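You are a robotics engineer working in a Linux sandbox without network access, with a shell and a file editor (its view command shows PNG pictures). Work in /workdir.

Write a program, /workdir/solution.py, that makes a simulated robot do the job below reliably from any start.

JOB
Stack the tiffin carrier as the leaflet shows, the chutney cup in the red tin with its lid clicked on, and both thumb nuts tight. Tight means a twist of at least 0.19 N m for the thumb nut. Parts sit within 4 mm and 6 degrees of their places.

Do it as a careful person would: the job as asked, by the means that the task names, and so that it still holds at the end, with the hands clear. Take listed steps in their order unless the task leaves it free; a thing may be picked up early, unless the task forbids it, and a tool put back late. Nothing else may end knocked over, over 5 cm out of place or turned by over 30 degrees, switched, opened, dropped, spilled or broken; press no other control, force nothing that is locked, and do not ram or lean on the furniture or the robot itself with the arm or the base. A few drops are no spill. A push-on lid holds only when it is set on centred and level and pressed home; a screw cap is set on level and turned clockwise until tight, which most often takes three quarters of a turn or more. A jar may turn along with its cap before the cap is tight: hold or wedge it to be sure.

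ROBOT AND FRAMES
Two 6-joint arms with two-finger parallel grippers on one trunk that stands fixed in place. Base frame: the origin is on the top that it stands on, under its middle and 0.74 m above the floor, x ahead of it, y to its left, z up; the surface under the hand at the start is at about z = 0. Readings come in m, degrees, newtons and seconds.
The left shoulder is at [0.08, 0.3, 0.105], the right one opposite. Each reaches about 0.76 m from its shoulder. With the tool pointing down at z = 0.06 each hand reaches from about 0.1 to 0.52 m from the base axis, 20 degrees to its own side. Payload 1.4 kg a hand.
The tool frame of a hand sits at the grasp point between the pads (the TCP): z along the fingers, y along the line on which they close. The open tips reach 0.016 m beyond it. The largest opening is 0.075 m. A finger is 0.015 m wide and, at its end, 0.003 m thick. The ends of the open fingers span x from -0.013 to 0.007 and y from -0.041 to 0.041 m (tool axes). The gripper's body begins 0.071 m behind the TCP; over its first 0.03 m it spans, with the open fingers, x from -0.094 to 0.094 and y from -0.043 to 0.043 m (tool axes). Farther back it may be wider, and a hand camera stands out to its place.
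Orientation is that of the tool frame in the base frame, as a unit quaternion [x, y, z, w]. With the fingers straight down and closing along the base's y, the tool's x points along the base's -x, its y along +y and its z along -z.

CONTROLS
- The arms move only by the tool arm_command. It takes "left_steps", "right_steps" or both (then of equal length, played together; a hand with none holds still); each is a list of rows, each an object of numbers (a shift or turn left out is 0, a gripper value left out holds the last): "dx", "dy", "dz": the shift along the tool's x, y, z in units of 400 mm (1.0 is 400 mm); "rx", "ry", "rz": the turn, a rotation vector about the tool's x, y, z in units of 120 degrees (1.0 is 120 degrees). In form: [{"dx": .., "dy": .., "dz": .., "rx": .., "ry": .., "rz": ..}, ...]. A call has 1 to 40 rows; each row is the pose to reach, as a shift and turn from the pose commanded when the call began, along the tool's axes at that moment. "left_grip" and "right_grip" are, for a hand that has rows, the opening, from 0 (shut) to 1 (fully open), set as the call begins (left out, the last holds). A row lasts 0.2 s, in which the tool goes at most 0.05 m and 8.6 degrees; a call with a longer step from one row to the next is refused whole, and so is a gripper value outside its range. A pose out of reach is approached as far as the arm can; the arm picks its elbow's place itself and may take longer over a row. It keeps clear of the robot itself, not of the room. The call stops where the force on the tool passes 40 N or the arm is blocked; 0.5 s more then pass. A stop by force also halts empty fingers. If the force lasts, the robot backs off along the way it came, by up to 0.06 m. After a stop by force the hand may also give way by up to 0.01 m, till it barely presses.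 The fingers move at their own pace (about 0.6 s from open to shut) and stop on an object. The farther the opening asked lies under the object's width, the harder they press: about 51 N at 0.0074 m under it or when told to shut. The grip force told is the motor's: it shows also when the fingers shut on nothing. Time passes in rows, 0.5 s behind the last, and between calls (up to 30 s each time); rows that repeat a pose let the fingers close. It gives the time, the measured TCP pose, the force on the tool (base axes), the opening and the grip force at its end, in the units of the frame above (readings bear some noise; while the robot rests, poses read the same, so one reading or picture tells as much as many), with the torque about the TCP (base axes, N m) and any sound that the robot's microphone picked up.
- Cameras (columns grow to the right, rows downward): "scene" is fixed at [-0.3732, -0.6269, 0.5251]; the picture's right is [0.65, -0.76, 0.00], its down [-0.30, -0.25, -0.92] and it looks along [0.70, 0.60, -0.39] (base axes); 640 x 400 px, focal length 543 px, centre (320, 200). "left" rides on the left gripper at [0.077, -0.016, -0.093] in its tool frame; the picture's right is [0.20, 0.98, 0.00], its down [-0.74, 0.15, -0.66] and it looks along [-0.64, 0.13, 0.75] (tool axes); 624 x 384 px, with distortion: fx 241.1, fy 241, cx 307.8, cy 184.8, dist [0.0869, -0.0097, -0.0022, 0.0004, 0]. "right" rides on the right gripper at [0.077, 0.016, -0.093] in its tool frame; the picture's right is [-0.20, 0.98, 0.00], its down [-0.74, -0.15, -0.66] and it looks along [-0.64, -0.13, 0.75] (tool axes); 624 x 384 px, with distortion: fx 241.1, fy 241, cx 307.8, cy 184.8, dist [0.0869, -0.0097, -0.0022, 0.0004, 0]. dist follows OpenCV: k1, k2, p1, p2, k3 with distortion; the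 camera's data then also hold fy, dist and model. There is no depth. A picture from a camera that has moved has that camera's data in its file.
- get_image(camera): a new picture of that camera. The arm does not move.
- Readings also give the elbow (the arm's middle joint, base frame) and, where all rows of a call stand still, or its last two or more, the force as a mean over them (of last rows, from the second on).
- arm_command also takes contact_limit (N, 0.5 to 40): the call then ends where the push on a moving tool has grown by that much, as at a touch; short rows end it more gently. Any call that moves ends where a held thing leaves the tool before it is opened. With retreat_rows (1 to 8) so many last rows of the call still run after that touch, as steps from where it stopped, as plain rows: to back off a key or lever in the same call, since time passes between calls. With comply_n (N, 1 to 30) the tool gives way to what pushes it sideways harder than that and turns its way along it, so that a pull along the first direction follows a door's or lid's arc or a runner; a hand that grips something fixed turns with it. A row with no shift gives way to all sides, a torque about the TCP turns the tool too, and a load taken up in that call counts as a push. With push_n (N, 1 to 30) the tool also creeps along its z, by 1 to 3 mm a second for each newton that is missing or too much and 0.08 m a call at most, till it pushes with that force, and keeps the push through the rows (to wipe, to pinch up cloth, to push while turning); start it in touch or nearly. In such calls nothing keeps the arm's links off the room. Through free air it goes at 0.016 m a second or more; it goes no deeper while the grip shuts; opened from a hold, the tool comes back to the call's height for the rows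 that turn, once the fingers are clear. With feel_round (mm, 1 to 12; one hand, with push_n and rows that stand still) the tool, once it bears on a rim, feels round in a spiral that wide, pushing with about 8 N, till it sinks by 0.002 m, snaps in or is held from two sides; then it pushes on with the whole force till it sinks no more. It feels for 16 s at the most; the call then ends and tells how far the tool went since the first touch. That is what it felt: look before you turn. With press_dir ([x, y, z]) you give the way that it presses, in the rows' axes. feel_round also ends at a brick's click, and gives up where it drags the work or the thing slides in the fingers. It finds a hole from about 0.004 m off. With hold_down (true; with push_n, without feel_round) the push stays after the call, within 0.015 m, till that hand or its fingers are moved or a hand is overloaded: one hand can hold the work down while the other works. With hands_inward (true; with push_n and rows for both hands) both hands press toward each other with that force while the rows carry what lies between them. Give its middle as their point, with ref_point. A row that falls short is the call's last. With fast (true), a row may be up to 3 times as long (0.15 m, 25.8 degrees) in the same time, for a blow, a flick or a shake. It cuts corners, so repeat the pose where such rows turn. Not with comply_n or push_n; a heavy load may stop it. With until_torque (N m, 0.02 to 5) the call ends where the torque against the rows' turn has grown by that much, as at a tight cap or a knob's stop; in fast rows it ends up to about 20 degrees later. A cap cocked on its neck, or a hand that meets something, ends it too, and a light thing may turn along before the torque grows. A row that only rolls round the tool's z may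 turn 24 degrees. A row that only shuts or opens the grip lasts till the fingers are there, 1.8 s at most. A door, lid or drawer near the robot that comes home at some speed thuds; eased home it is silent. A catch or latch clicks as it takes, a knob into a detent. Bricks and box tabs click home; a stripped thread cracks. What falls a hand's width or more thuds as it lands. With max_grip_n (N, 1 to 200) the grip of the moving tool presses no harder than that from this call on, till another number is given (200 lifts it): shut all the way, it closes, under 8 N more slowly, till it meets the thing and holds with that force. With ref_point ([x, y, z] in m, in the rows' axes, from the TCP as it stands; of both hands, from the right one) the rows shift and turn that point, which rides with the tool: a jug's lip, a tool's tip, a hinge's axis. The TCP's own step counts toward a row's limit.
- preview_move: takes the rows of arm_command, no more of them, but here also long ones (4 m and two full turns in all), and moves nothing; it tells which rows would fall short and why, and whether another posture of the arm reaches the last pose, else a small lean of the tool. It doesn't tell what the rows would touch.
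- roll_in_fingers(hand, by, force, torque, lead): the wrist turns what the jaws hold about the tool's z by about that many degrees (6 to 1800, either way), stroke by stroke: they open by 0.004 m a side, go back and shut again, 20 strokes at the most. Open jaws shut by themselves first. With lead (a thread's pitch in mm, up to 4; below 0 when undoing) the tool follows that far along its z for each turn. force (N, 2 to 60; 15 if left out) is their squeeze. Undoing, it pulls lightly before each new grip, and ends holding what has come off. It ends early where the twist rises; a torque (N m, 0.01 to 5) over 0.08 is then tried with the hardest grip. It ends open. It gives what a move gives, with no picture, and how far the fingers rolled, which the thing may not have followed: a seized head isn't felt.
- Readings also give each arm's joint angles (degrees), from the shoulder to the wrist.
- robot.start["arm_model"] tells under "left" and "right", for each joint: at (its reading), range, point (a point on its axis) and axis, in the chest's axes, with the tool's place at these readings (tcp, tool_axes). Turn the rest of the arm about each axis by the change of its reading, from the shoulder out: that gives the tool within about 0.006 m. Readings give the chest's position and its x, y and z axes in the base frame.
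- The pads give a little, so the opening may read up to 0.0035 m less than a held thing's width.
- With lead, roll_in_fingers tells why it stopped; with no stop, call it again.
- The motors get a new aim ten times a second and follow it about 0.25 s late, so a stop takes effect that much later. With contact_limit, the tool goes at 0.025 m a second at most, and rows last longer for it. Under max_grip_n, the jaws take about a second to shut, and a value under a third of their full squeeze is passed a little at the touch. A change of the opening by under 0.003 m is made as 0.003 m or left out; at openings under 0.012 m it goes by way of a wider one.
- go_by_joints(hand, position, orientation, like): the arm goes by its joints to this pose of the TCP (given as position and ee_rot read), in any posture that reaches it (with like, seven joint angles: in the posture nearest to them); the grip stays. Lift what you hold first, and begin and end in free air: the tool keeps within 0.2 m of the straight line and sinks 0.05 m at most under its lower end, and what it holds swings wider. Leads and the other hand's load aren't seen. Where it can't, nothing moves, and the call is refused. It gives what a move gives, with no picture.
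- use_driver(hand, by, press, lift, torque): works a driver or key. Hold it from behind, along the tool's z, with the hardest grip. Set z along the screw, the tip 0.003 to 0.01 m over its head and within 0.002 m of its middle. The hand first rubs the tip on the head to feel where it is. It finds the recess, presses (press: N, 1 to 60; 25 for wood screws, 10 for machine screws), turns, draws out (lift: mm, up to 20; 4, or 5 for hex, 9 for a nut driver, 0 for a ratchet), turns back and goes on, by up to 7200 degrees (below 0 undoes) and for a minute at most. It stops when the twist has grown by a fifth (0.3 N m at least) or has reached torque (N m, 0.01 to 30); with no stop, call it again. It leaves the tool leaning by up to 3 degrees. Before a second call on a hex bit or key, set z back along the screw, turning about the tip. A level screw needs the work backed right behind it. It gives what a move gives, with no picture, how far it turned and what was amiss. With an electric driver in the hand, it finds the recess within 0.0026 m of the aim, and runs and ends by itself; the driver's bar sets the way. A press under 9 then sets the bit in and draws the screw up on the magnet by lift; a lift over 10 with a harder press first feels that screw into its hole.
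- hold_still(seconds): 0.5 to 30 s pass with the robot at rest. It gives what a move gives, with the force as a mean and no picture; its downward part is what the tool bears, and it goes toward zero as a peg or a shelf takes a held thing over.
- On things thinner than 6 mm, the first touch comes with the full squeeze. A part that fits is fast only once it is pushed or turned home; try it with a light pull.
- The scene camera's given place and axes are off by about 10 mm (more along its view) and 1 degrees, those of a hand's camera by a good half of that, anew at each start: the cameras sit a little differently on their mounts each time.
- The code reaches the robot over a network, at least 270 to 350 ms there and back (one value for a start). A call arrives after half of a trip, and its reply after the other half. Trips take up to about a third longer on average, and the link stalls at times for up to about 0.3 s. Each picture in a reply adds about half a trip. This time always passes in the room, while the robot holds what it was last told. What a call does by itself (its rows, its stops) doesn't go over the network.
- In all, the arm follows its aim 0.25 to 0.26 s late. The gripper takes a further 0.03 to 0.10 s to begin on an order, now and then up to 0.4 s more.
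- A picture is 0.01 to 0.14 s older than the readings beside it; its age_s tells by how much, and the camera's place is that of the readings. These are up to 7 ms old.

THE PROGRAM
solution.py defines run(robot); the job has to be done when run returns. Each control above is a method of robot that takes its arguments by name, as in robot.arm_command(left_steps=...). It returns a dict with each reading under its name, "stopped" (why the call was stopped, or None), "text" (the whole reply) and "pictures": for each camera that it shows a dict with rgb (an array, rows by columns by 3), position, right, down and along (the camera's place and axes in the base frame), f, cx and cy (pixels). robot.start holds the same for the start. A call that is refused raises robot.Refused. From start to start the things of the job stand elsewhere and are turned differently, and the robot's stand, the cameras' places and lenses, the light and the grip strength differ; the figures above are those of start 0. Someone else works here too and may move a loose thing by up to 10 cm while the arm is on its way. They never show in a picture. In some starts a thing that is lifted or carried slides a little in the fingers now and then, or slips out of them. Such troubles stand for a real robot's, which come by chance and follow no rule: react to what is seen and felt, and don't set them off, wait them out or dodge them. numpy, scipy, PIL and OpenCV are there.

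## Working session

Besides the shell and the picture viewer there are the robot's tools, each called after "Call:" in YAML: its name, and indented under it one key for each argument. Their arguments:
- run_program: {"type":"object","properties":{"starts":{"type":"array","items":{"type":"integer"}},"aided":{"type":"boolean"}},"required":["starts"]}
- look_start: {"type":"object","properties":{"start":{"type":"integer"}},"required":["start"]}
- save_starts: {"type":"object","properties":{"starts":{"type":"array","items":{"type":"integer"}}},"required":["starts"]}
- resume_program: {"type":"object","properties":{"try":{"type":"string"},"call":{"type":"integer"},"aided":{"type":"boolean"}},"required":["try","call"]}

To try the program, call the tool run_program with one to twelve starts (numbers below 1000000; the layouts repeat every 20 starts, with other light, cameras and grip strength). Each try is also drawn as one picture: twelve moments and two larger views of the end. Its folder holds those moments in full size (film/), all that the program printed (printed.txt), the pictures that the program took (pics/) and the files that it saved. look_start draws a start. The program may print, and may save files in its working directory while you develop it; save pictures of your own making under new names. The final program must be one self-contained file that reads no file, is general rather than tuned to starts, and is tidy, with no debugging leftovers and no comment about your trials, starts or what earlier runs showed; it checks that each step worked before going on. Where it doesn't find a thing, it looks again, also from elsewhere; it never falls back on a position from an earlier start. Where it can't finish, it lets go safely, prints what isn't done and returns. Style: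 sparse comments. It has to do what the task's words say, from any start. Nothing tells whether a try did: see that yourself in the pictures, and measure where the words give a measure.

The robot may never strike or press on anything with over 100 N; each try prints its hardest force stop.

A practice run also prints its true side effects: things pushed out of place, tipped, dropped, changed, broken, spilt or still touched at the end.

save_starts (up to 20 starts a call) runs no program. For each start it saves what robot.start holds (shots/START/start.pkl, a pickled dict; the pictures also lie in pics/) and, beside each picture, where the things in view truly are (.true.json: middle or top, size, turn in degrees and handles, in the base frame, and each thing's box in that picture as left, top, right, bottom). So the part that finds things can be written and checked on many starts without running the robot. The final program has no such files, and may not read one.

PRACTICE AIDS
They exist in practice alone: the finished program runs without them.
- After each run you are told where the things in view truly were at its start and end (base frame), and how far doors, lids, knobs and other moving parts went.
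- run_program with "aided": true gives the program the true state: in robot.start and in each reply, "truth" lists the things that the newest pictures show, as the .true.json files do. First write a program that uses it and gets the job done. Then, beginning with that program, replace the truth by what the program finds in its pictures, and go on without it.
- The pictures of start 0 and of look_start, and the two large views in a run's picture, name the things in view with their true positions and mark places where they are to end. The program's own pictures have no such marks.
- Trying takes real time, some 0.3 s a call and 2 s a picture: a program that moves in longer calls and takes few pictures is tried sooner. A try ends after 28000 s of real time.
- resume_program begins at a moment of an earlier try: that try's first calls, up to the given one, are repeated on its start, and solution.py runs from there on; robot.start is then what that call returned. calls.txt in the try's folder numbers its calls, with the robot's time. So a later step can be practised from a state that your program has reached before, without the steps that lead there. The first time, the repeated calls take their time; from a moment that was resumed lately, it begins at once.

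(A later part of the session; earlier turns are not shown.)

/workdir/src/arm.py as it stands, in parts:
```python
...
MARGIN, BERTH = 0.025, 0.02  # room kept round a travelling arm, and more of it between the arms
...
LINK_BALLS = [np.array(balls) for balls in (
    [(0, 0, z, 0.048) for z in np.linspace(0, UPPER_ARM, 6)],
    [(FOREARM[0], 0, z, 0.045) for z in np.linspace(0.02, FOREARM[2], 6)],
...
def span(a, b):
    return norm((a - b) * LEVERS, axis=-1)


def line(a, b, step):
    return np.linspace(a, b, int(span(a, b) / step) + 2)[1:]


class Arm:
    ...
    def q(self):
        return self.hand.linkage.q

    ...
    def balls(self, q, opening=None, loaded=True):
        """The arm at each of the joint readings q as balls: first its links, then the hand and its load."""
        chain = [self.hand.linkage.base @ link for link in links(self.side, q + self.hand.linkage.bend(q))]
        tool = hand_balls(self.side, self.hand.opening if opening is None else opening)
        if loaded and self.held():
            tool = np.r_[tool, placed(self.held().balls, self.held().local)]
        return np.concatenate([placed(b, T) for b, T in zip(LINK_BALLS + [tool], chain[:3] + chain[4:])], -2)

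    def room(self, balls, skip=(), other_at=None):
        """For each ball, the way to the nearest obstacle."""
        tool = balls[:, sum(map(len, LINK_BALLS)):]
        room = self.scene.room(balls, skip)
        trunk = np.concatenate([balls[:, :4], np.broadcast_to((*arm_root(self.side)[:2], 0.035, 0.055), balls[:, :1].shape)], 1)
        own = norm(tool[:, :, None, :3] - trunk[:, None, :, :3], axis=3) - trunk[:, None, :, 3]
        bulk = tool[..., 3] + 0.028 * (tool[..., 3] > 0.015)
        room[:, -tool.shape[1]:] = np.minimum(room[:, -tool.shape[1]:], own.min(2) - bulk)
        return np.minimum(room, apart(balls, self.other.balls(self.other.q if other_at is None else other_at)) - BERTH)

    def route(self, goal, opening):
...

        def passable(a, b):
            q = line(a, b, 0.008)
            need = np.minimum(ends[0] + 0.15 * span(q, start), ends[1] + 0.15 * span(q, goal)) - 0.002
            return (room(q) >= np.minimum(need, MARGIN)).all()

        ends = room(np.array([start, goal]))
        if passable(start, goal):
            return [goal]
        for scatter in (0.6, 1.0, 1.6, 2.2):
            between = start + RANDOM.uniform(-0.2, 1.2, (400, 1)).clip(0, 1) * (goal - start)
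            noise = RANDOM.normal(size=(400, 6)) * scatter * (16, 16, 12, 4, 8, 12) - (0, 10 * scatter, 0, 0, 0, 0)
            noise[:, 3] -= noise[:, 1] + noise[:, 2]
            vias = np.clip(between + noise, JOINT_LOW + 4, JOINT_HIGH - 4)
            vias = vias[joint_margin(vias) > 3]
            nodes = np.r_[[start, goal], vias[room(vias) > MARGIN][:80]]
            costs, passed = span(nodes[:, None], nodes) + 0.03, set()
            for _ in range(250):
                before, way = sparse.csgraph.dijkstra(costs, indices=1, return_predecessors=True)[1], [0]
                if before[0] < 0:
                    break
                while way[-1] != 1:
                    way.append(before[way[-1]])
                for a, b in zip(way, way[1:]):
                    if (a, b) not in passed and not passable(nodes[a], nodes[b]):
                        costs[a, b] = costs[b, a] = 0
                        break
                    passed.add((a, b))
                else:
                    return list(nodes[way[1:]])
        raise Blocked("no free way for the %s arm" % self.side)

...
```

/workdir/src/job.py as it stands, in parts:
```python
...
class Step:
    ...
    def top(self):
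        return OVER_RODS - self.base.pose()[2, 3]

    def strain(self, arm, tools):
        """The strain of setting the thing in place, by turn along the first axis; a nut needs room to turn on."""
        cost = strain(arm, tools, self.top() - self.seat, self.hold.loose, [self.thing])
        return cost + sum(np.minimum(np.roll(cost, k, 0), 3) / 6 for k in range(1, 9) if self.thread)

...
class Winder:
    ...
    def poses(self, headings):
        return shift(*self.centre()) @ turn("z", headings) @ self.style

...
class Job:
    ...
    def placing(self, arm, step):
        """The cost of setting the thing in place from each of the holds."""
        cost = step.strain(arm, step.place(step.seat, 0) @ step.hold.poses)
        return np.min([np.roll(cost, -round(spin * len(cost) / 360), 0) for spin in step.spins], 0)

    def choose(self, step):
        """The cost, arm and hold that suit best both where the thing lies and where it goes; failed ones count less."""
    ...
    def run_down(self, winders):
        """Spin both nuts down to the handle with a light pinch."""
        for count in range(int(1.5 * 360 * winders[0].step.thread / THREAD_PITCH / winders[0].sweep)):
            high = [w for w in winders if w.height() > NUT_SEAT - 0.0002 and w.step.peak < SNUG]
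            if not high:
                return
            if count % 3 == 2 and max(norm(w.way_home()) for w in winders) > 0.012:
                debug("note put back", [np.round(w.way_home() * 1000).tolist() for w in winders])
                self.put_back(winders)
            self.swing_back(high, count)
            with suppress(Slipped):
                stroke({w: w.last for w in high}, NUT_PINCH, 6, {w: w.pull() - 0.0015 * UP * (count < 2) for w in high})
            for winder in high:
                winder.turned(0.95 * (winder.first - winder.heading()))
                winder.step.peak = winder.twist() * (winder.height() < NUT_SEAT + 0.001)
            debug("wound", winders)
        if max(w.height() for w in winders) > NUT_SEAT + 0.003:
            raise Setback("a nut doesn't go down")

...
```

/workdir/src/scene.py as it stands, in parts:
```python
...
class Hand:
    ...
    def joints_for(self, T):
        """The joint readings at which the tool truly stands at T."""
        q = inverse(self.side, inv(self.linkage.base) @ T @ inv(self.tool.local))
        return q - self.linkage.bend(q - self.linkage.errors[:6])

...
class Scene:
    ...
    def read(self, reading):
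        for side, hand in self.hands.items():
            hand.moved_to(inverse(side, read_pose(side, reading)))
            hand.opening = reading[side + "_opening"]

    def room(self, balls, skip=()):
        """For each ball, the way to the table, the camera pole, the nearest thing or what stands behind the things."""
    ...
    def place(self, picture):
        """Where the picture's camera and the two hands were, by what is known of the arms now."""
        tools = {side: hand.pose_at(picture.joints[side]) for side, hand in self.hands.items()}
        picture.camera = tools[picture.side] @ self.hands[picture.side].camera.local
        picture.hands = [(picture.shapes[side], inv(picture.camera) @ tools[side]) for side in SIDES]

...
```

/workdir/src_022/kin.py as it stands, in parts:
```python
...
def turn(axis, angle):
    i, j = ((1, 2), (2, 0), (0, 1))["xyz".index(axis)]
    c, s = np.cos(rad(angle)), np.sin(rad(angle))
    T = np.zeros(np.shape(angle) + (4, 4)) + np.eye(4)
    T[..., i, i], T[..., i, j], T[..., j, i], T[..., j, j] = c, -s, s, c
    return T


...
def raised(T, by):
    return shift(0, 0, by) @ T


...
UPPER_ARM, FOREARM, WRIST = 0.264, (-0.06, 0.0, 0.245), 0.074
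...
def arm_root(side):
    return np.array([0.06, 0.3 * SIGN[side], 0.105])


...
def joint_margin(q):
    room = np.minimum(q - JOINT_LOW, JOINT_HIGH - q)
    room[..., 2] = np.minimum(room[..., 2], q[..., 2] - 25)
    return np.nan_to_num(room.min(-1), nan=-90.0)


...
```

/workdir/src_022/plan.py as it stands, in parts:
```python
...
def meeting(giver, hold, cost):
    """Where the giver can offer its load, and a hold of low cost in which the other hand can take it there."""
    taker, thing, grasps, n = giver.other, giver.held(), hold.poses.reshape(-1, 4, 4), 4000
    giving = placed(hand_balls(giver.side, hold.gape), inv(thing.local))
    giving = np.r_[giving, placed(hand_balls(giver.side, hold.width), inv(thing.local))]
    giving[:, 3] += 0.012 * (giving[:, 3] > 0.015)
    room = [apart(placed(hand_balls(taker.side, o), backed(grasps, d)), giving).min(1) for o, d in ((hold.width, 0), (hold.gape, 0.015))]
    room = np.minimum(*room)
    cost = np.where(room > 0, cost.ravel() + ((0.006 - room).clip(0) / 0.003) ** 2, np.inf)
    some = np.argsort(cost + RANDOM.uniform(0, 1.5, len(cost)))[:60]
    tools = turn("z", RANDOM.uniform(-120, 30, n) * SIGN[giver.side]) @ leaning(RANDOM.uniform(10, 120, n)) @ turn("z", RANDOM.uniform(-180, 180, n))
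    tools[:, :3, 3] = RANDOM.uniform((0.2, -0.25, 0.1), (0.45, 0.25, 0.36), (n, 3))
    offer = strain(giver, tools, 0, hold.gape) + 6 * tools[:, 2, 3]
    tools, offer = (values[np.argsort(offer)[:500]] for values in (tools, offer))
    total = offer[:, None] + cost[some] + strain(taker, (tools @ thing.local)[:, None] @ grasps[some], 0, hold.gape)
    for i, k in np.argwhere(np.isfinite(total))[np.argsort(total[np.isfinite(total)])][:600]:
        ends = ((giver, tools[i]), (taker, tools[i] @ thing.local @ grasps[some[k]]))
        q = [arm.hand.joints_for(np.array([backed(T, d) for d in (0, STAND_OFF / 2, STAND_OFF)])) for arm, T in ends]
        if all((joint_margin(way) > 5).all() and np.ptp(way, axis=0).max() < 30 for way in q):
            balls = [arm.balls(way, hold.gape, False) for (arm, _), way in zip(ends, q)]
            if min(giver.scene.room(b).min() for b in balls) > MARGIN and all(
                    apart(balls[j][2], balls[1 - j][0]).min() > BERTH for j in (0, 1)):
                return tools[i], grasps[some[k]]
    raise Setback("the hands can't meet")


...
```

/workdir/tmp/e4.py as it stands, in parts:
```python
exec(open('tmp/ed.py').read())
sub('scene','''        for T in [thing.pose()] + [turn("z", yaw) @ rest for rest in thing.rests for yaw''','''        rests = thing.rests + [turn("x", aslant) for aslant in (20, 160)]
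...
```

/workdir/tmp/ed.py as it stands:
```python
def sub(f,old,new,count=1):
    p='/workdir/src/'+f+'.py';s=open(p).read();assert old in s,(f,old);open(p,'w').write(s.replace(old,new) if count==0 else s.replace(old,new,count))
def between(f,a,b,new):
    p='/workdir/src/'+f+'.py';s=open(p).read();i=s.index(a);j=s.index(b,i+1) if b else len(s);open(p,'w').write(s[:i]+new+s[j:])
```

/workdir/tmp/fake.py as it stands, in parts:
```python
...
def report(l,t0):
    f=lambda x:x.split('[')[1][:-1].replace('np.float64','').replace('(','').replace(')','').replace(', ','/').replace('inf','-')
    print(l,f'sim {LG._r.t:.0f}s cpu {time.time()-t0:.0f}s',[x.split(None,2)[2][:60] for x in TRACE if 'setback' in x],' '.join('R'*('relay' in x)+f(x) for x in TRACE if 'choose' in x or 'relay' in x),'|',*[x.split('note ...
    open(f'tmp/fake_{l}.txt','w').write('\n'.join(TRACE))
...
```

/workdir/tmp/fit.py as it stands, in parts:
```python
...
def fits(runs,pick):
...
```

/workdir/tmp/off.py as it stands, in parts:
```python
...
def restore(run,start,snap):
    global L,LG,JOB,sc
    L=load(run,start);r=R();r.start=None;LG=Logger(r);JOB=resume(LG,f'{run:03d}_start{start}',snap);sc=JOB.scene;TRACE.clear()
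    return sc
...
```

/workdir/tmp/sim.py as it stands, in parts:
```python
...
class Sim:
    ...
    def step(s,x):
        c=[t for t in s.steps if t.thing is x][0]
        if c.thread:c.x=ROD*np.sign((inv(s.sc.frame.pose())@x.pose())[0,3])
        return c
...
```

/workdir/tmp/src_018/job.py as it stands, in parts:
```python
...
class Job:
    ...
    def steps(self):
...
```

```bash
cd /workdir; grep -E "setback|choose|relay|grasp|lifted|jump" runs/023_start57/trace.txt | cut -c1-200 | sed 's/np.float64//g'; for s in 49 57 41; do echo == $s; grep -E "twisted|note truth" runs/023_start$s/trace.txt | cut -c1-150 | tail -22; done
```

```text
  33  105.2 choose green tin [(inf), (2.93)]
  40  139.9 grasp right green tin off [ 0.4 -0.1  1.1  0.1  0.1 -0. ] lean 50 open 24.2 [ 391.9 -569.2    3.3  -85.9    0.3] [392, -570, 4, 52, -86, 0]
  43  143.4 lifted right green tin off [ 3.4 -0.5  1.3 -2.6  0.5 -2.8] lean 50 open 4.7 [ 391.2 -565.3   54.7  -89.8    0.4] [391, -565, 52, 101, -90, 0]
  43  143.4 setback the green tin can't be set in place as it is held
  44  145.7 setback the green tin can't be set in place as it is held
  50  155.0 choose green tin [(inf), (2.37)]
  57  173.1 grasp right green tin off [-0.4 -1.5 -0.2 -0.1 -0.1  0.2] lean 40 open 23.8 [ 391.4 -567.     4.8  -89.9    0.7] [392, -570, 4, 52, -90, 0]
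  60  176.7 lifted right green tin off [-0.3  1.2 -0.8  0.4 -0.1  1.1] lean 40 open 2.8 [ 389.2 -564.6   51.9  -88.8    1.3] [387, -567, 49, 99, -88, 1]
  99  268.0 choose blue tin [(1.0), (3.78)]
 106  289.3 grasp left blue tin off [-0.1  0.4 -0.6 -0.1 -0.1 -0.2] lean 50 open 24.1 [249.5 121.9   4.7  85.4   0.1] [248, 120, 4, 52, -95, 0]
 109  292.9 lifted left blue tin off [ 0.7  0.3 -0.5  1.4 -0.2  1.2] lean 50 open 4.2 [247.4 127.4  53.1  87.3   1.2] [245, 125, 50, 103, -92, 1]
 115  317.8 jump right blue tin [ 1.2  0.4 -6.9 -0.3  0.2  0.4] 0.64 0.7
 119  325.3 jump right blue tin [ 0.6  0.  -4.9 -0.9  0.2  0. ] 0.61 0.68
 122  330.9 jump right blue tin [ 1.   1.2 -5.1  0.3 -0.2 -0.2] 0.58 0.68
 125  336.5 jump right blue tin [ 0.7  2.4 -5.7  0.8 -1.1 -0.5] 0.6 0.64
 149  383.9 choose yellow tin [(inf), (2.6)]
 154  400.0 grasp right yellow tin off [-0.3 -0.2 -0.3  0.1  0.1 -0. ] lean 40 open 23.8 [ 249.2 -391.2    4.5   87.3    0.5] [248, -392, 4, 52, -93, 0]
 157  403.6 lifted right yellow tin off [ 1.7 -0.3 -1.5 -2.1  0.  -2.9] lean 40 open 2.6 [ 248.3 -390.4   54.6   83.8    0.6] [248, -389, 53, 102, -96, 0]
 157  403.6 setback the yellow tin can't be set in place as it is held
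 157  403.6 setback the yellow tin can't be set in place as it is held
 166  434.6 choose yellow tin [(1.5), (2.65)]
 173  464.1 grasp left yellow tin off [-0.9  0.3 -0.  -0.1  0.2  0.4] lean 50 open 24.0 [ 248.1  122.9    4.6 -178.6    0.6] [247, 122, 4, 52, 1, 0]
 176  467.6 lifted left yellow tin off [0.4 0.2 1.  0.8 0.9 1.1] lean 50 open 4.3 [ 248.   124.6   57.  -177.5    1.3] [246, 125, 55, 104, 5, 0]
 213  554.5 choose red tin [(1.5), (2.23)]
 220  575.8 grasp left red tin off [ 0.3 -0.9 -0.9 -0.   0.2  0. ] lean 50 open 24.1 [392.4 122.1   3.  -83.8   0.5] [392, 120, 4, 52, -84, 0]
 223  579.3 lifted left red tin off [ 0.3  0.1  0.4  0.4 -0.   0.8] lean 50 open 4.2 [386.1 126.7  49.  -83.1   1.8] [384, 125, 47, 99, -81, 1]
 264  661.0 choose chutney cup [(1.17), (0.75)]
 272  691.5 grasp right chutney cup off [-0.2 -0.6  0.8  0.3  0.1 -0. ] lean 35 open 60.2 [416.2 -13.7   3.3   0.    1.1] [415, -15, 4, 28, -90, 0]
 275  696.5 lifted right chutney cup off [ 0.8  0.5  0.8  0.3 -1.9 -0.1] lean 35 open 43.2 [416.8 -16.1  77.5  -0.1   3.4] [414, -16, 77, 102, -90, 1]
 309  757.0 choose cup lid [(3.11), (1.94)]
 320  792.4 grasp right cup lid off [-0.   0.3 -0.1 -0.1 -0.1  0.1] lean 30 open 66.2 [336.2 -13.9   4.2   0.    0.5] [335, -15, 4, 14, -90, 0]
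 323  797.2 lifted right cup lid off [ 1.8  0.1  0.5 -1.8  0.7  1.1] lean 30 open 50.0 [333.4 -16.7  92.3  -0.1   1.6] [331, -18, 92, 102, -90, 0]
 363  878.5 choose tiffin lid [(inf), (1.31)]
 368  893.7 grasp right tiffin lid off [-1.2 -1.2 -0.1  0.2 -0.2 -0. ] lean 35 open 39.0 [ 392.8 -391.4    2.7   85.7    0.5] [392, -392, 4, 29, -94, 0]
 371  897.6 lifted right tiffin lid off [-0.7  0.3 -0.1 -0.  -0.7 -0.1] lean 35 open 20.4 [ 389.3 -392.1   73.8   85.4    1.7] [387, -392, 74, 100, -94, 1]
 401  964.5 choose handle [(inf), (1.49)]
 407  982.0 grasp right handle off [-0.2 -0.6 -0.3 -0.1 -0.1  0. ] lean 33 open 31.4 [ 276.  -572.3    3.6   95.7    0.4] [275, -573, 4, 45, -84, 0]
 410  985.5 lifted right handle off [-0.3  0.9  0.7  0.2 -1.1 -0.1] lean 33 open 13.2 [ 272.6 -566.1   56.9   95.8    2.4] [271, -568, 54, 99, -84, 1]
 443 1045.8 choose first thumb nut [(2.15), (2.55)]
 448 1062.0 grasp left first thumb nut off [-0.6  0.4  0.5  0.1  0.  -0.5] lean 45 open 41.2 [263.7   2.8   5.4  -0.    0.2] [262, 2, 4, 19, 30, 0]
 451 1066.2 lifted left first thumb nut off [-0.1 -0.1  0.5  0.2 -0.6 -0.6] lean 45 open 25.4 [263.3   5.3  91.6  -0.2   1. ] [261, 5, 88, 103, 30, 1]
 484 1135.2 choose second thumb nut [(inf), (0.77)]
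 493 1167.0 grasp right second thumb nut off [-2.7  2.3 -4.7 -0.4  0.  -0.1] lean 30 open 41.2 [212.3 -45.3   5.9   0.    0.1] [211, -48, 4, 19, 42, 0]
 493 1167.0 setback the hand can't get to the second thumb nut
 494 1169.7 choose second thumb nut [(inf), (2.72)]
 499 1185.1 grasp right second thumb nut off [-1.3  0.4  0.6 -0.2 -0.1  0.1] lean 30 open 41.2 [211.3 -46.8   5.9   0.    0.2] [211, -48, 4, 19, 42, 0]
 502 1189.2 lifted right second thumb nut off [-0.9  0.7  0.7  0.3 -1.2 -0.3] lean 30 open 25.4 [210.8 -48.8  88.5   0.1   2.4] [208, -49, 85, 100, 43, 1]
== 49
 660 1518.6 note twisted l by 30 at -28 tw 0.26 sur 0.04 h 202.2 F[-0.2 -2.3  1.2] Tz 0.32 o 25.2 g 54 | helper F[-1.3 -2.8  0.2] Tz -0.01 o 26.0 g 5
 661 1520.6 note twisted l by 8 at -34 tw 0.28 sur 0.10 h 202.2 F[-1.7 -2.3  1.6] Tz 0.34 o 25.2 g 56 | helper F[-0.2 -3.   0.4] Tz 0.03 o 26.0 g 5
 662 1520.6 note truth [216, 30, 202, 216, -99, 0] [347, 10, 202, 217, 0, 0] [282, 20, 0, 213, -9, 0]
 668 1531.6 note twisted r by 34 at -289 tw 0.04 sur 0.00 h 202.0 F[5.5 2.  2.2] Tz 0.12 o 24.8 g 55 | helper F[-0.1 -1.1  2. ] Tz 0.05 o 26.0 g 9
 669 1534.6 note twisted r by 31 at -320 tw 0.08 sur 0.00 h 201.9 F[ 0.5 -4.   0.6] Tz 0.16 o 24.8 g 55 | helper F[ 0.6 -1.   1.9] Tz 0.04 o 26.0 g 9
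 674 1543.9 note twisted r by 26 at -280 tw 0.09 sur 0.00 h 201.9 F[4.5 0.7 2.7] Tz 0.17 o 25.2 g 54 | helper F[ 0.4 -0.9  0.9] Tz 0.04 o 26.0 g 9
 675 1546.5 note twisted r by 25 at -305 tw 0.10 sur 0.00 h 201.8 F[4.5 1.2 2.4] Tz 0.18 o 25.2 g 55 | helper F[ 0.1 -0.9  1.8] Tz 0.06 o 26.0 g 9
 676 1549.1 note twisted r by 20 at -325 tw 0.21 sur 0.00 h 201.8 F[-1.1 -5.1 -0.5] Tz 0.29 o 25.2 g 55 | helper F[ 0.7 -0.3  1. ] Tz 0.03 o 25.6 g 8
 681 1557.9 note twisted r by 10 at -265 tw 0.10 sur 0.00 h 201.8 F[6.3 0.8 3.4] Tz 0.17 o 25.2 g 54 | helper F[ 0.  -0.7  0.6] Tz -0.01 o 25.6 g 7
 682 1560.1 note twisted r by 10 at -274 tw 0.21 sur 0.00 h 201.8 F[5.2 0.6 2.4] Tz 0.28 o 25.2 g 55 | helper F[0.8 0.2 1.2] Tz -0.05 o 25.6 g 7
 683 1562.3 note twisted r by 10 at -284 tw 0.25 sur 0.03 h 201.8 F[5.6 0.  3.5] Tz 0.32 o 25.2 g 55 | helper F[ 0.5 -0.4  0.7] Tz 0.00 o 25.6 g 7
 684 1564.3 note twisted r by 8 at -292 tw 0.25 sur 0.06 h 201.7 F[5.  0.  3.9] Tz 0.33 o 25.2 g 56 | helper F[ 0.2 -0.1  1.6] Tz 0.01 o 25.6 g 6
 685 1566.3 note twisted r by 8 at -299 tw 0.35 sur 0.20 h 201.7 F[4.9 0.  3.1] Tz 0.43 o 25.2 g 55 | helper F[1.  1.6 1. ] Tz -0.01 o 25.6 g 6
 686 1566.3 note truth [215, 30, 202, 216, -106, 0] [342, -5, 202, 217, 176, 0] [279, 12, 0, 213, -15, 0]
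 689 1571.8 note twisted l by 8 at -41 tw 0.38 sur 0.16 h 202.2 F[ 0.  -1.3  1.1] Tz 0.45 o 24.8 g 52 | helper F[2.7 0.9 2.2] Tz 0.12 o 25.6 g 8
 690 1571.8 note truth [217, 38, 202, 216, -111, 0] [341, -7, 202, 217, 171, 0] [279, 16, 0, 213, -20, 0]
 696 1581.6 note twisted r by 8 at -262 tw 0.32 sur 0.10 h 201.7 F[5.7 1.2 3.4] Tz 0.39 o 24.8 g 55 | helper F[ 0.4 -0.7  1.6] Tz 0.02 o 25.6 g 10
 697 1581.6 note truth [217, 38, 202, 216, -113, 0] [340, -12, 202, 217, 169, 0] [279, 13, 0, 213, -22, 0]
== 57
 692 1690.5 note twisted l by 33 at -87 tw 0.06 sur 0.00 h 202.2 F[-4.   6.6  0.1] Tz 0.14 o 25.7 g 52 | helper F[2.7 0.6 1.1] Tz -0.01 o 25.3 g 10
 693 1692.9 note twisted l by 18 at -104 tw 0.02 sur 0.00 h 202.1 F[-4.3  4.4 -0.5] Tz 0.10 o 25.7 g 52 | helper F[ 1.3  0.  -0.5] Tz 0.01 o 25.3 g 10
 698 1702.0 note twisted l by 29 at -83 tw 0.03 sur 0.00 h 202.1 F[-3.6  5.4 -0.4] Tz 0.12 o 24.7 g 52 | helper F[ 1.  -0.2  0.4] Tz -0.03 o 25.4 g 11
 699 1704.7 note twisted l by 22 at -104 tw 0.01 sur 0.00 h 202.0 F[-3.5  3.6 -0.3] Tz 0.09 o 24.7 g 52 | helper F[ 2.3 -0.9  0. ] Tz -0.02 o 25.4 g 1
 704 1714.1 note twisted l by 29 at -84 tw 0.07 sur 0.00 h 201.9 F[-3.   4.3  0.1] Tz 0.16 o 25.7 g 52 | helper F[1.2 0.3 0. ] Tz 0.06 o 25.4 g 11
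 705 1716.8 note twisted l by 21 at -104 tw 0.08 sur 0.00 h 201.9 F[-5.4  5.3  0.1] Tz 0.15 o 25.7 g 52 | helper F[ 1.1  2.2 -0.5] Tz 0.02 o 25.4 g 11
 710 1726.2 note twisted l by 26 at -80 tw 0.18 sur 0.00 h 201.8 F[-5.2  4.8  0. ] Tz 0.26 o 25.6 g 52 | helper F[0.4 0.7 0.1] Tz -0.01 o 25.4 g 11
 711 1728.4 note twisted l by 14 at -93 tw 0.28 sur 0.06 h 201.8 F[-5.3  6.4  0. ] Tz 0.35 o 25.6 g 52 | helper F[0.9 0.4 0.6] Tz -0.01 o 25.4 g 11
 712 1730.5 note twisted l by 8 at -100 tw 0.32 sur 0.16 h 201.8 F[-6.2  5.5  0. ] Tz 0.39 o 25.6 g 52 | helper F[ 1.   0.7 -0.4] Tz 0.04 o 25.3 g 11
 713 1730.5 note truth [300, -197, 202, 217, 19, 0] [168, -192, 202, 217, -84, 0] [234, -195, 0, 213, 177, 0]
 719 1742.3 note twisted r by 23 at -311 tw 0.26 sur 0.04 h 202.2 F[ 2.4 -1.8  1.9] Tz 0.32 o 24.7 g 52 | helper F[-5.7  3.3  1.5] Tz 0.04 o 26.2 g 11
 720 1744.4 note twisted r by 8 at -316 tw 0.32 sur 0.14 h 202.1 F[ 0.8 -1.7 -2.2] Tz 0.38 o 24.7 g 52 | helper F[-5.5  2.8 -0.6] Tz 0.05 o 26.2 g 10
 721 1744.4 note truth [295, -202, 202, 217, 15, 0] [164, -187, 202, 217, -100, 0] [230, -195, 0, 213, 173, 0]
 727 1755.7 note twisted l by 8 at -61 tw 0.25 sur 0.03 h 201.8 F[ 2.1 -6.9  2.8] Tz 0.35 o 24.7 g 52 | helper F[ 1.2 -0.8 -2.4] Tz 0.07 o 25.3 g 12
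 728 1757.8 note twisted l by 8 at -68 tw 0.26 sur 0.08 h 201.8 F[-2.3  3.6  0.3] Tz 0.36 o 24.7 g 52 | helper F[ 0.   0.5 -3.2] Tz -0.01 o 25.3 g 12
 729 1757.8 note truth [296, -204, 202, 217, 4, 0] [166, -187, 202, 216, -101, 0] [231, -195, 0, 213, 173, 0]
 735 1768.0 note twisted r by 8 at -296 tw 0.37 sur 0.15 h 202.2 F[ 3.  -1.2  2. ] Tz 0.43 o 25.4 g 52 | helper F[-1.9  1.8  0. ] Tz 0.02 o 25.3 g 11
 736 1768.0 note truth [294, -206, 202, 217, 2, 0] [164, -185, 202, 217, -107, 0] [229, -196, 0, 213, 171, 0]
== 41
 810 1763.0 note twisted r by 11 at -320 tw 0.03 sur 0.00 h 202.1 F[5.6 1.4 3.4] Tz 0.11 o 24.8 g 50 | helper F[ 1.  -2.5  2. ] Tz 0.12 o 25.5 g 11
 815 1772.1 note twisted r by 31 at -305 tw 0.01 sur 0.00 h 202.1 F[5.5 0.1 2.5] Tz 0.08 o 25.2 g 50 | helper F[ 1.1 -2.7  1.2] Tz 0.10 o 25.5 g 11
 816 1774.4 note twisted r by 15 at -320 tw 0.01 sur 0.00 h 202.0 F[6.  2.1 3.6] Tz 0.09 o 24.8 g 50 | helper F[ 1.5 -1.9  1.6] Tz 0.07 o 25.5 g 11
 821 1783.9 note twisted r by 31 at -305 tw 0.07 sur 0.00 h 202.0 F[6.8 3.  2. ] Tz 0.14 o 25.5 g 50 | helper F[ 1.  -1.8  1.5] Tz 0.07 o 25.5 g 11
 822 1786.1 note twisted r by 15 at -320 tw 0.03 sur 0.00 h 201.9 F[4.8 1.8 3.1] Tz 0.11 o 24.8 g 50 | helper F[ 0.6 -2.5  0.8] Tz 0.10 o 25.5 g 11
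 827 1795.2 note twisted r by 28 at -303 tw 0.02 sur 0.00 h 201.8 F[5.8 1.4 2.6] Tz 0.09 o 25.2 g 50 | helper F[ 1.6 -1.8  0.6] Tz 0.12 o 25.5 g 11
 828 1797.6 note twisted r by 17 at -320 tw 0.09 sur 0.00 h 201.8 F[5.4 0.7 3.9] Tz 0.17 o 24.8 g 50 | helper F[ 0.  -2.7  0.9] Tz 0.07 o 25.5 g 10
 833 1806.3 note twisted r by 25 at -299 tw 0.08 sur 0.00 h 201.7 F[7.9 1.7 3.2] Tz 0.14 o 24.8 g 50 | helper F[ 1.3 -1.4  0.5] Tz 0.11 o 25.5 g 11
 834 1808.9 note twisted r by 21 at -319 tw 0.10 sur 0.00 h 201.7 F[5.3 1.2 2.3] Tz 0.18 o 24.8 g 50 | helper F[-0.2 -2.1 -0.4] Tz 0.06 o 25.5 g 11
 839 1817.7 note twisted r by 24 at -299 tw 0.10 sur 0.00 h 201.6 F[7.3 2.  4. ] Tz 0.17 o 24.8 g 51 | helper F[ 0.8 -0.7  0.5] Tz 0.05 o 25.5 g 11
 840 1820.3 note twisted r by 21 at -319 tw 0.15 sur 0.00 h 201.6 F[6.4 0.7 1.7] Tz 0.22 o 24.8 g 50 | helper F[ 0.9 -0.9 -0.4] Tz 0.05 o 25.5 g 11
 845 1828.8 note twisted r by 18 at -293 tw 0.11 sur 0.00 h 201.6 F[6.3 0.9 3.2] Tz 0.18 o 24.8 g 50 | helper F[ 1.2 -0.1 -0.4] Tz -0.04 o 25.5 g 11
 846 1831.2 note twisted r by 18 at -310 tw 0.20 sur 0.00 h 201.5 F[5.3 0.8 2. ] Tz 0.28 o 24.8 g 50 | helper F[ 0. -1.  0.] Tz 0.05 o 25.2 g 11
 847 1833.2 note twisted r by 10 at -319 tw 0.24 sur 0.02 h 201.5 F[5.8 1.2 2.6] Tz 0.32 o 24.8 g 50 | helper F[ 0.2 -0.5  0.4] Tz -0.02 o 25.2 g 10
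 852 1841.4 note twisted r by 8 at -282 tw 0.21 sur 0.02 h 201.5 F[8.2 0.8 3.7] Tz 0.27 o 24.8 g 50 | helper F[ 1.2 -0.9  0.5] Tz -0.02 o 25.2 g 11
 853 1843.4 note twisted r by 8 at -290 tw 0.23 sur 0.03 h 201.5 F[6.6 0.  2.9] Tz 0.29 o 24.8 g 50 | helper F[ 0.5 -0.4  0.4] Tz 0.00 o 25.2 g 10
 854 1845.4 note twisted r by 8 at -297 tw 0.32 sur 0.13 h 201.5 F[ 5.8 -0.1  3.3] Tz 0.39 o 24.8 g 50 | helper F[ 0.7 -0.1 -0.3] Tz 0.00 o 25.2 g 11
 855 1845.4 note truth [353, -64, 202, 216, -75, 0] [484, -82, 202, 217, -116, 0] [419, -73, 0, 213, 172, 0]
 861 1854.4 note twisted l by 8 at -22 tw 0.33 sur 0.11 h 202.1 F[ 0.5 -5.2  2.3] Tz 0.39 o 25.9 g 49 | helper F[ 2.4 -0.2  0.3] Tz 0.06 o 25.2 g 11
 862 1854.4 note truth [353, -62, 202, 216, -76, 0] [484, -82, 202, 217, -117, 0] [419, -72, 0, 213, 171, 0]
 868 1863.3 note twisted r by 8 at -282 tw 0.39 sur 0.17 h 201.5 F[ 8.1 -0.3  3.1] Tz 0.44 o 25.9 g 50 | helper F[ 1.3 -2.2  1.2] Tz 0.01 o 26.2 g 11
 869 1863.3 note truth [353, -62, 202, 216, -78, 0] [483, -84, 202, 217, -123, 0] [418, -73, 0, 213, 170, 0]
```

```bash
cd /workdir; export OMP_NUM_THREADS=1; cat > tmp/t45.py <<'EOF'
exec(open('tmp/off.py').read())
np.set_printoptions(precision=1,suppress=True,linewidth=250)
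for snap,i in((33,0),(149,2)):
    sc=restore(23,57,snap);sc.read(L[snap-1][2] if 'left_position' in L[snap-1][2] else L[snap-2][2]);l,r=JOB.arms;st=JOB.steps[i]
    cost,arm,grasp=JOB.choose(st);k=np.argwhere(np.abs(st.hold.poses-grasp).max((2,3))<1e-9)[0];print(cost,arm.side,k)
    P=JOB.placing(arm,st);print('placing by turn',np.roll(P[:,k[1]],5-k[0])[:11]);print('by lean',P[k[0],k[1]-4:k[1]+3])
    for spin in (0,180):
      for d in(-6,-3,0,3,6):
        T=st.place(st.seat,spin)@turn('z',d)@grasp;q=arm.hand.joints_for(T[None]);m=min(joint_margin(q)[0],joint_margin(arm.hand.joints_for(raised(T,st.top()-st.seat)[None]))[0])
        if m>0:
            B=arm.balls(q,st.hold.loose,False);room=arm.room(B,[st.thing],arm.other.rest)[0];j=np.argsort(room)[:3];print(spin,d,q[0],'margin',round(m,1),j,room[j]*1000,B[0,j[0]]*1000)
EOF
python tmp/t45.py
```

```text
2.9292425983313914 right [ 0 47]
placing by turn [inf inf inf inf inf 1.4 inf inf inf inf inf]
by lean [inf inf 3.2 2.1 1.4 1.5 inf]
0 -6 [ 65.9 -16.1 143.1  34.   48.4  71.3] margin 2.8 [64 69 12] [ 9.6 17.  17.8] [ 192.9 -152.   109.2   23. ]
0 -3 [ 66.3 -18.4 144.8  31.8  47.6  67.7] margin 5.2 [64 12 61] [ 6.3 14.4 15.3] [ 190.9 -154.8  109.2   23. ]
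0 0 [ 66.6 -20.8 146.6  29.8  46.7  64. ] margin 7.5 [64 12 61] [ 2.9 11.5 12.8] [ 189.2 -157.8  109.2   23. ]
0 3 [ 66.8 -23.2 148.2  27.9  45.6  60.4] margin 9.7 [64 12 67] [-0.4  9.1  9.7] [ 187.5 -160.8  109.2   23. ]
0 6 [ 67.  -25.7 149.9  26.2  44.4  56.8] margin 11.8 [64 67 12] [-3.8  6.3  7.4] [ 186.1 -163.9  109.2   23. ]
2.5993719807361635 right [25 45]
placing by turn [inf inf inf inf 2.2 1.5 inf inf inf inf inf]
by lean [inf inf inf 2.  1.5 inf inf]
180 -6 [ 58.4 -23.7 125.1  53.4  34.4  56.8] margin 5.2 [64 37 16] [ 6.8 21.3 22. ] [ 203.9 -160.6  202.5   23. ]
180 -3 [ 58.5 -25.3 126.2  52.1  33.3  53.7] margin 6.7 [64 37 16] [ 4.  21.3 21.9] [ 202.4 -163.   202.5   23. ]
180 0 [ 58.6 -27.  127.3  51.   32.   50.5] margin 8.1 [64 67 37] [ 1.3 19.7 21.3] [ 201.  -165.4  202.5   23. ]
180 3 [ 58.6 -28.6 128.4  49.9  30.7  47.4] margin 9.5 [64 67 65] [-1.4 17.1 19.7] [ 199.8 -167.9  202.5   23. ]
180 6 [ 58.5 -30.2 129.3  48.9  29.2  44.2] margin 10.7 [64 67 65] [-4.  14.5 16.3] [ 198.6 -170.5  202.5   23. ]
```

```bash
cd /workdir; export OMP_NUM_THREADS=1; cat > tmp/e5.py <<'EOF'
exec(open('tmp/ed.py').read())
sub('arm','''[(0, 0, z, 0.048) for z in np.linspace(0, UPPER_ARM, 6)],''','''[(0, 0, z, 0.048) for z in np.linspace(0, UPPER_ARM, 6)[1:]],''')
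sub('arm','''        trunk = np.concatenate([balls[:, :4], np.broadcast_to((*arm_root(self.side)[:2], 0.035, 0.055), balls[:, :1].shape)], 1)
''','''        foot = [(*arm_root(self.side)[:2], z, radius) for z, radius in ((0.035, 0.055), (0.103, 0.048))]
        trunk = np.concatenate([balls[:, :3], np.broadcast_to(foot, balls[:, :2].shape)], 1)
''')
sub('arm','''        def passable(a, b):
            q = line(a, b, 0.008)
            need = np.minimum(ends[0] + 0.15 * span(q, start), ends[1] + 0.15 * span(q, goal)) - 0.002
            return (room(q) >= np.minimum(need, MARGIN)).all()

        ends = room(np.array([start, goal]))
        if passable(start, goal):
            return [goal]
        for scatter in (0.6, 1.0, 1.6, 2.2):
''','''        def passable(a, b, share):
            q = line(a, b, 0.008)
            need = np.minimum(ends[0] + 0.15 * span(q, start), ends[1] + 0.15 * span(q, goal)) - 0.002
            return (room(q) >= np.minimum(need, MARGIN) - (1 - share) * need.clip(0, MARGIN)).all()

        ends = room(np.array([start, goal]))
        if passable(start, goal, 1):
            return [goal]
        for scatter, share in ((0.6, 1), (1.0, 1), (1.6, 1), (2.2, 1), (1.0, 0.6), (2.2, 0.6)):
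''')
sub('arm','vias[room(vias) > MARGIN][:80]','vias[room(vias) > share * MARGIN][:80]')
sub('arm','not passable(nodes[a], nodes[b]):','not passable(nodes[a], nodes[b], share):')
sub('job','''        """The cost of setting the thing in place from each of the holds."""
        cost = step.strain(arm, step.place(step.seat, 0) @ step.hold.poses)
''','''        """The cost of setting the thing in place from each of the holds, also if it swivels a little in the fingers."""
        cost = step.strain(arm, step.place(step.seat, 0) @ step.hold.poses)
        able = np.isfinite(cost)
        for swivel in (-4, 4) * step.thing.eared:
            cost[able] += 1.5 * np.isinf(step.strain(arm, step.place(step.seat, swivel) @ step.hold.poses[able]))
''')
sub('job','for w in winders) > 0.012:','for w in winders) > 0.015:')
EOF
python tmp/e5.py; grep -n "def arm_root" -A3 src/kin.py; grep -n "def links" -A16 src/kin.py; grep -n "def strain" -A4 src/job.py; sed -i 's/^        return np.min(\[np.roll(cost/        return np.min([np.roll(cost/' src/job.py; python tmp/t45.py | grep -v margin
```

```text
112:def arm_root(side):
113-    return np.array([0.06, 0.3 * SIGN[side], 0.105])
114-
115-
116:def links(side, q):
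117-    shoulder = shift(*arm_root(side)) @ turn("z", q[..., 0]) @ shift(0.02, 0, 0) @ turn("y", q[..., 1])
118-    elbow = shoulder @ shift(0, 0, UPPER_ARM) @ turn("y", q[..., 2])
119-    pitch = elbow @ shift(*FOREARM) @ turn("y", q[..., 3])
120-    wrist = pitch @ shift(0, 0, WRIST) @ turn("x", q[..., 4])
121-    return shoulder, elbow, pitch, wrist, wrist @ turn("z", q[..., 5]) @ shift(*WRIST_TO_TCP)
122-
123-
124-def forward(side, q):
125-    return links(side, q)[-1]
126-
127-
128-def inverse(side, T):
129-    """Joint angles of one tool pose or of a stack of them; NaN where out of reach."""
130-    R = T[..., :3, :3]
131-    w = T[..., :3, 3] - R @ WRIST_TO_TCP - arm_root(side)
132-    q0 = np.arctan2(w[..., 1], w[..., 0])
28:    def strain(self, arm, tools):
29-        """The strain of setting the thing in place, by turn along the first axis; a nut needs room to turn on."""
30-        cost = strain(arm, tools, self.top() - self.seat, self.hold.loose, [self.thing])
31-        return cost + sum(np.minimum(np.roll(cost, k, 0), 3) / 6 for k in range(1, 9) if self.thread)
32-
1.5338568637420593 right [ 7 20]
placing by turn [inf inf inf inf 1.7 0.  0.6 inf inf inf inf]
by lean [inf inf inf 0.9 0.  0.  0. ]
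2.8037805674757172 right [24 46]
placing by turn [inf inf inf inf inf 1.5 inf inf inf inf inf]
by lean [inf inf inf 3.7 1.5 2.6 2.5]
```

```bash
cd /workdir; export OMP_NUM_THREADS=1; cat > tmp/e6.py <<'EOF'
exec(open('tmp/ed.py').read())
sub('arm','''UPPER_ARM, 6)[1:]],''','''UPPER_ARM, 6)],''')
sub('arm','''        foot = [(*arm_root(self.side)[:2], z, radius) for z, radius in ((0.035, 0.055), (0.103, 0.048))]
        trunk = np.concatenate([balls[:, :3], np.broadcast_to(foot, balls[:, :2].shape)], 1)
''','''        trunk = np.concatenate([balls[:, :4], np.broadcast_to((*arm_root(self.side)[:2], 0.035, 0.055), balls[:, :1].shape)], 1)
''')
sub('arm','''        room = self.scene.room(balls, skip)
''','''        room = self.scene.room(balls, skip)
        room[:, 0] = np.inf  # the shoulder stays where it is
''')
sub('plan','giver.scene.room(b).min()','giver.scene.room(b[:, 1:]).min()')
EOF
python tmp/e6.py; python tmp/t45.py | grep -v margin; cat > tmp/all.sh <<'EOF'
export OMP_NUM_THREADS=1; cd /workdir
for l in $@; do python tmp/sim.py "$l,0,11,[],$((100+l))" 2>&1 | cut -c1-220 | sed 's/np.float64//g'; rm -f runs/999_start$((100+l))/log.pkl runs/999_start$((100+l))/fits.pkl; done
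EOF
(sh tmp/all.sh 4 17 18 7 8 10 11 13 14 15 > tmp/allA.txt 2>&1 &) ; (sh tmp/all.sh 19 12 0 1 2 3 5 6 9 16 > tmp/allB.txt 2>&1 &) ; sleep 500; cat tmp/allA.txt tmp/allB.txt
```

```text
3.3979507286452084 right [ 0 46]
placing by turn [inf inf inf inf inf 2.1 inf inf inf inf inf]
by lean [inf inf inf 6.2 2.1 2.9 3. ]
2.8037805674757172 right [24 46]
placing by turn [inf inf inf inf inf 1.5 inf inf inf inf inf]
by lean [inf inf inf 3.7 1.5 2.6 2.5]
L4 0-11 sim 1326s cpu 323s bump 0 nuts [(0.35), (0.37)] placed [1, 1, 1, 1, 1, 1, 1, 1, 1, 1] 
     relay blue tin [(1.58), (5.36)] 
     SIM landed blue tin [201.5 221.2 4. -119.9 0. ]
L19 0-11 sim 1447s cpu 355s bump 0 nuts [(0.39), (0.35)] placed [1, 1, 1, 1, 1, 1, 1, 1, 1, 1]
```

```bash
cd /workdir; cat src/kin.py src/shapes.py; python -c "import pyflakes" 2>&1; python -c "import pycodestyle" 2>&1
```

```text
import os
from contextlib import suppress

os.environ.setdefault("OMP_NUM_THREADS", "1")

import cv2
import numpy as np
from scipy import ndimage, sparse, spatial
from scipy.spatial.transform import Rotation

cv2.setNumThreads(1)

SIDES = ("left", "right")
SIGN = {"left": 1.0, "right": -1.0}
UP = np.array([0.0, 0.0, 1.0])
rad, deg, norm, inv = np.radians, np.degrees, np.linalg.norm, np.linalg.inv


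# ---------------------------------------------------------------- poses

def pose(rot=None, at=None):
    T = np.eye(4)
    if rot is not None:
        T[:3, :3] = rot
    if at is not None:
        T[:3, 3] = at
    return T


def shift(x, y, z):
    T = np.zeros(np.broadcast(x, y, z).shape + (4, 4)) + np.eye(4)
    T[..., 0, 3], T[..., 1, 3], T[..., 2, 3] = x, y, z
    return T


def turn(axis, angle):
    i, j = ((1, 2), (2, 0), (0, 1))["xyz".index(axis)]
    c, s = np.cos(rad(angle)), np.sin(rad(angle))
    T = np.zeros(np.shape(angle) + (4, 4)) + np.eye(4)
    T[..., i, i], T[..., i, j], T[..., j, i], T[..., j, j] = c, -s, s, c
    return T


def apply(T, points):
    return np.asarray(points) @ T[..., :3, :3].swapaxes(-1, -2) + (T[:3, 3] if T.ndim == 2 else T[..., None, :3, 3])


def twist(v):
    return pose(cv2.Rodrigues(np.array(v[3:6], float))[0], v[:3])


def untwist(T):
    return np.r_[T[:3, 3], Rotation.from_matrix(T[:3, :3]).as_rotvec()]


def adjoint(T):
    R = T[:3, :3]
    return np.block([[R, np.cross(T[:3, 3], R.T).T], [np.zeros((3, 3)), R]])


def spread_of(across, up, tilt, yaw):
    """Standard deviations of a pose, from millimetres and degrees."""
    return np.r_[across / 1000, across / 1000, up / 1000, rad([tilt, tilt, yaw])]


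def blend(A, B, t):
    return A @ twist(untwist(inv(A) @ B) * t)


def gap(A, B):
    v = untwist(inv(A) @ B)
    return norm(v[:3]), deg(norm(v[3:]))


def wrap(angle, period=360.0):
    return (angle + period / 2) % period - period / 2


def yaw_of(T):
    return deg(np.arctan2(T[1, 0], T[0, 0]))


def tilt_of(T):
    return deg(np.arccos(np.clip(T[2, 2], -1, 1)))


def standing(x, y, z, yaw=0.0):
    return shift(x, y, z) @ turn("z", yaw)


def unit(v):
    return np.asarray(v, float) / norm(v)


def raised(T, by):
    return shift(0, 0, by) @ T


def leaning(lean):
    """Fingers down, leaning toward x about the line on which they close."""
    return turn("y", 180 - lean)


# ---------------------------------------------------------------- arm kinematics

UPPER_ARM, FOREARM, WRIST = 0.264, (-0.06, 0.0, 0.245), 0.074
WRIST_TO_TCP = np.array([0.044, 0.0, 0.166])
JOINT_LOW = np.array([-148.0, -88.0, 2.0, -88.0, -88.0, -118.0])
JOINT_HIGH = np.array([148.0, 118.0, 175.0, 88.0, 88.0, 118.0])


def arm_root(side):
    return np.array([0.06, 0.3 * SIGN[side], 0.105])


def links(side, q):
    shoulder = shift(*arm_root(side)) @ turn("z", q[..., 0]) @ shift(0.02, 0, 0) @ turn("y", q[..., 1])
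    elbow = shoulder @ shift(0, 0, UPPER_ARM) @ turn("y", q[..., 2])
    pitch = elbow @ shift(*FOREARM) @ turn("y", q[..., 3])
    wrist = pitch @ shift(0, 0, WRIST) @ turn("x", q[..., 4])
    return shoulder, elbow, pitch, wrist, wrist @ turn("z", q[..., 5]) @ shift(*WRIST_TO_TCP)


def forward(side, q):
    return links(side, q)[-1]


def inverse(side, T):
    """Joint angles of one tool pose or of a stack of them; NaN where out of reach."""
    R = T[..., :3, :3]
    w = T[..., :3, 3] - R @ WRIST_TO_TCP - arm_root(side)
    q0 = np.arctan2(w[..., 1], w[..., 0])
    c, s = np.cos(q0)[..., None], np.sin(q0)[..., None]
    out, across, up = c * R[..., 0, :] + s * R[..., 1, :], c * R[..., 1, :] - s * R[..., 0, :], R[..., 2, :]
    q4 = -np.arcsin(np.clip(across[..., 2], -1, 1))
    q5 = np.arctan2(across[..., 0], across[..., 1])
    pitch = np.arctan2(out[..., 2], up[..., 2]) % (2 * np.pi)
    x = np.hypot(w[..., 0], w[..., 1]) - 0.02 - WRIST * np.sin(pitch)
    z = w[..., 2] - WRIST * np.cos(pitch)
    fore = norm(FOREARM)
    cosine = (x * x + z * z - UPPER_ARM ** 2 - fore ** 2) / (2 * UPPER_ARM * fore)
    bend = np.arccos(np.where(np.abs(cosine) <= 1, cosine, np.nan))
    q1 = np.arctan2(x, z) - np.arctan2(fore * np.sin(bend), UPPER_ARM + fore * np.cos(bend))
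    q2 = bend - np.arctan2(FOREARM[0], FOREARM[2])
    return deg(np.stack([q0, q1, q2, pitch - q1 - q2, q4, q5], -1))


def joint_rates(side, q):
    """The twist of the tool, in its own frame, for a radian of each joint."""
    back = inv(forward(side, q))
    return np.array([untwist(back @ T) for T in forward(side, q + deg(1e-5) * np.eye(6))]).T / 1e-5


def burden(side, q):
    """The torque of the arm's own weight on each joint."""
    chain, torque = links(side, q), np.zeros(q.shape)
    masses = zip(chain, ((0, 0, 0.13), (-0.03, 0, 0.12), (0, 0, 0.05), (0, 0, 0.06)), (15, 10, 4.4, 8.8))
    for i, (link, middle, weight) in enumerate(masses):
        for j in range(i + 1):
            arm, axis = link @ (*middle, 1) - chain[j][..., 3], chain[j][..., int(j < 3)]
            torque[..., j + 1] += weight * (arm[..., 0] * axis[..., 1] - arm[..., 1] * axis[..., 0])
    return torque


def joint_margin(q):
    room = np.minimum(q - JOINT_LOW, JOINT_HIGH - q)
    room[..., 2] = np.minimum(room[..., 2], q[..., 2] - 25)
    return np.nan_to_num(room.min(-1), nan=-90.0)


def read_pose(side, reading):
    return pose(Rotation.from_quat(reading[side + "_ee_rot"]).as_matrix(), reading[side + "_position"])


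# ---------------------------------------------------------------- shapes

def circles(*sizes):
    """Points on circles about the z axis, each given by its radius and height."""
    a = np.arange(24) * np.pi / 12
    return np.concatenate([np.c_[r * np.cos(a), r * np.sin(a), np.full(24, z)] for r, z in sizes])


class Shape:
    """Solids in a thing's own frame, and points on the edges that they can show."""

    def __init__(self):
        self.tubes, self.hulls, self.flanks = [], [], []
        self.points, self.tangents, self.weights = np.zeros((0, 3)), np.zeros((0, 3)), np.zeros(0)
        self.colour, self.spots, self.low_spots, self.tinted, self.hides_itself = None, None, None, False, True

    def add(self, points, tangents, weight):
        self.points = np.r_[self.points, points]
        self.tangents = np.r_[self.tangents, tangents]
        self.weights = np.r_[self.weights, np.full(len(points), weight)]

    def ring(self, radius, z, at=np.eye(4), weight=1.0):
        n = int(np.clip(radius * 3600, 24, 110))
        a = (np.arange(n) + 0.5) * 2 * np.pi / n
        c, s = np.cos(a), np.sin(a)
        self.add(apply(at, np.c_[radius * c, radius * s, np.full(n, z)]),
                 np.c_[-s, c, 0 * a] @ at[:3, :3].T * (2 * np.pi * radius / n), weight)

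    def path(self, corners):
        corners = np.array(corners, float)
        for a, b in zip(corners, corners[1:]):
            n = max(2, int(norm(b - a) / 0.0028))
            self.add(a + np.outer((np.arange(n) + 0.5) / n, b - a), np.tile((b - a) / n, (n, 1)), 1.0)

    def tube(self, outer, inner, low, high, at=np.eye(4), flank=1.0):
        self.tubes.append((inv(at), outer, inner, low, high))
        if flank:
            n = max(2, int((high - low) / 0.0035))
            self.flanks.append((at, outer, low + (np.arange(n) + 0.5) * (high - low) / n, (high - low) / n, flank))

    def hull(self, corners):
        self.hulls.append(spatial.ConvexHull(corners).equations)

    def block(self, low, high):
        self.hull([(x, y, z) for x in (low[0], high[0]) for y in (low[1], high[1]) for z in (low[2], high[2])])

    def outline(self, eye):
        """Edge points, their tangents and weights as seen from eye, hidden ones included."""
        points, tangents, weights = [self.points], [self.tangents], [self.weights]
        for at, radius, heights, step, weight in self.flanks:
            e = apply(inv(at), eye)
            distance = np.hypot(e[0], e[1])
            if distance < 1.05 * radius:
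                continue
            for a in np.arctan2(e[1], e[0]) + np.arccos(radius / distance) * np.array([-1, 1]):
                foot = apply(at, (radius * np.cos(a), radius * np.sin(a), 0))
                points.append(foot + np.outer(heights, at[:3, 2]))
                tangents.append(np.tile(at[:3, 2] * step, (len(heights), 1)))
                weights.append(np.full(len(heights), weight))
        return np.concatenate(points), np.concatenate(tangents), np.concatenate(weights)

    def hides(self, points, eye, grow=-0.0003):
        """Which of the points the solids hide from eye."""
        hidden = np.zeros(len(points), bool)
        with np.errstate(divide="ignore", invalid="ignore"):
            for back, outer, inner, low, high in self.tubes:
                p = apply(back, points)
                d = apply(back, eye) - p
                ta, tb = (low - grow - p[:, 2]) / d[:, 2], (high + grow - p[:, 2]) / d[:, 2]
                t0, t1 = np.maximum(np.minimum(ta, tb), 0), np.minimum(np.maximum(ta, tb), 1)
                a, b, c = (d[:, :2] ** 2).sum(1), (p[:, :2] * d[:, :2]).sum(1), (p[:, :2] ** 2).sum(1)
                near, first, last = (a * t * t + 2 * b * t + c for t in (np.clip(-b / a, t0, t1), t0, t1))
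                hidden |= ((t0 < t1) & (near < (outer + grow) ** 2)
                           & (np.maximum(first, last) > (inner - grow) ** 2 * (inner > 0)))
            for planes in self.hulls:
                over = points @ planes[:, :3].T + planes[:, 3] - grow
                rate = (eye - points) @ planes[:, :3].T
                t = -over / rate
                hidden |= (np.where(rate < 0, t, 0).max(1).clip(0) < np.where(rate >= 0, t, 1).min(1).clip(None, 1))
        return hidden

    def distance(self, points):
        distance = np.full(len(points), np.inf)
        for back, outer, inner, low, high in self.tubes:
            x, y, z = apply(back, points).T
            across = np.hypot(x, y)
            across, along = np.maximum(across - outer, inner - across), np.maximum(z - high, low - z)
            distance = np.minimum(distance, np.hypot(across.clip(0), along.clip(0)))
        for planes in self.hulls:
            distance = np.minimum(distance, (points @ planes[:, :3].T + planes[:, 3]).max(1))
        return distance
Traceback (most recent call last):
  File "<string>", line 1, in <module>
    import pyflakes
ModuleNotFoundError: No module named 'pyflakes'
Traceback (most recent call last):
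  File "<string>", line 1, in <module>
    import pycodestyle
ModuleNotFoundError: No module named 'pycodestyle'
```

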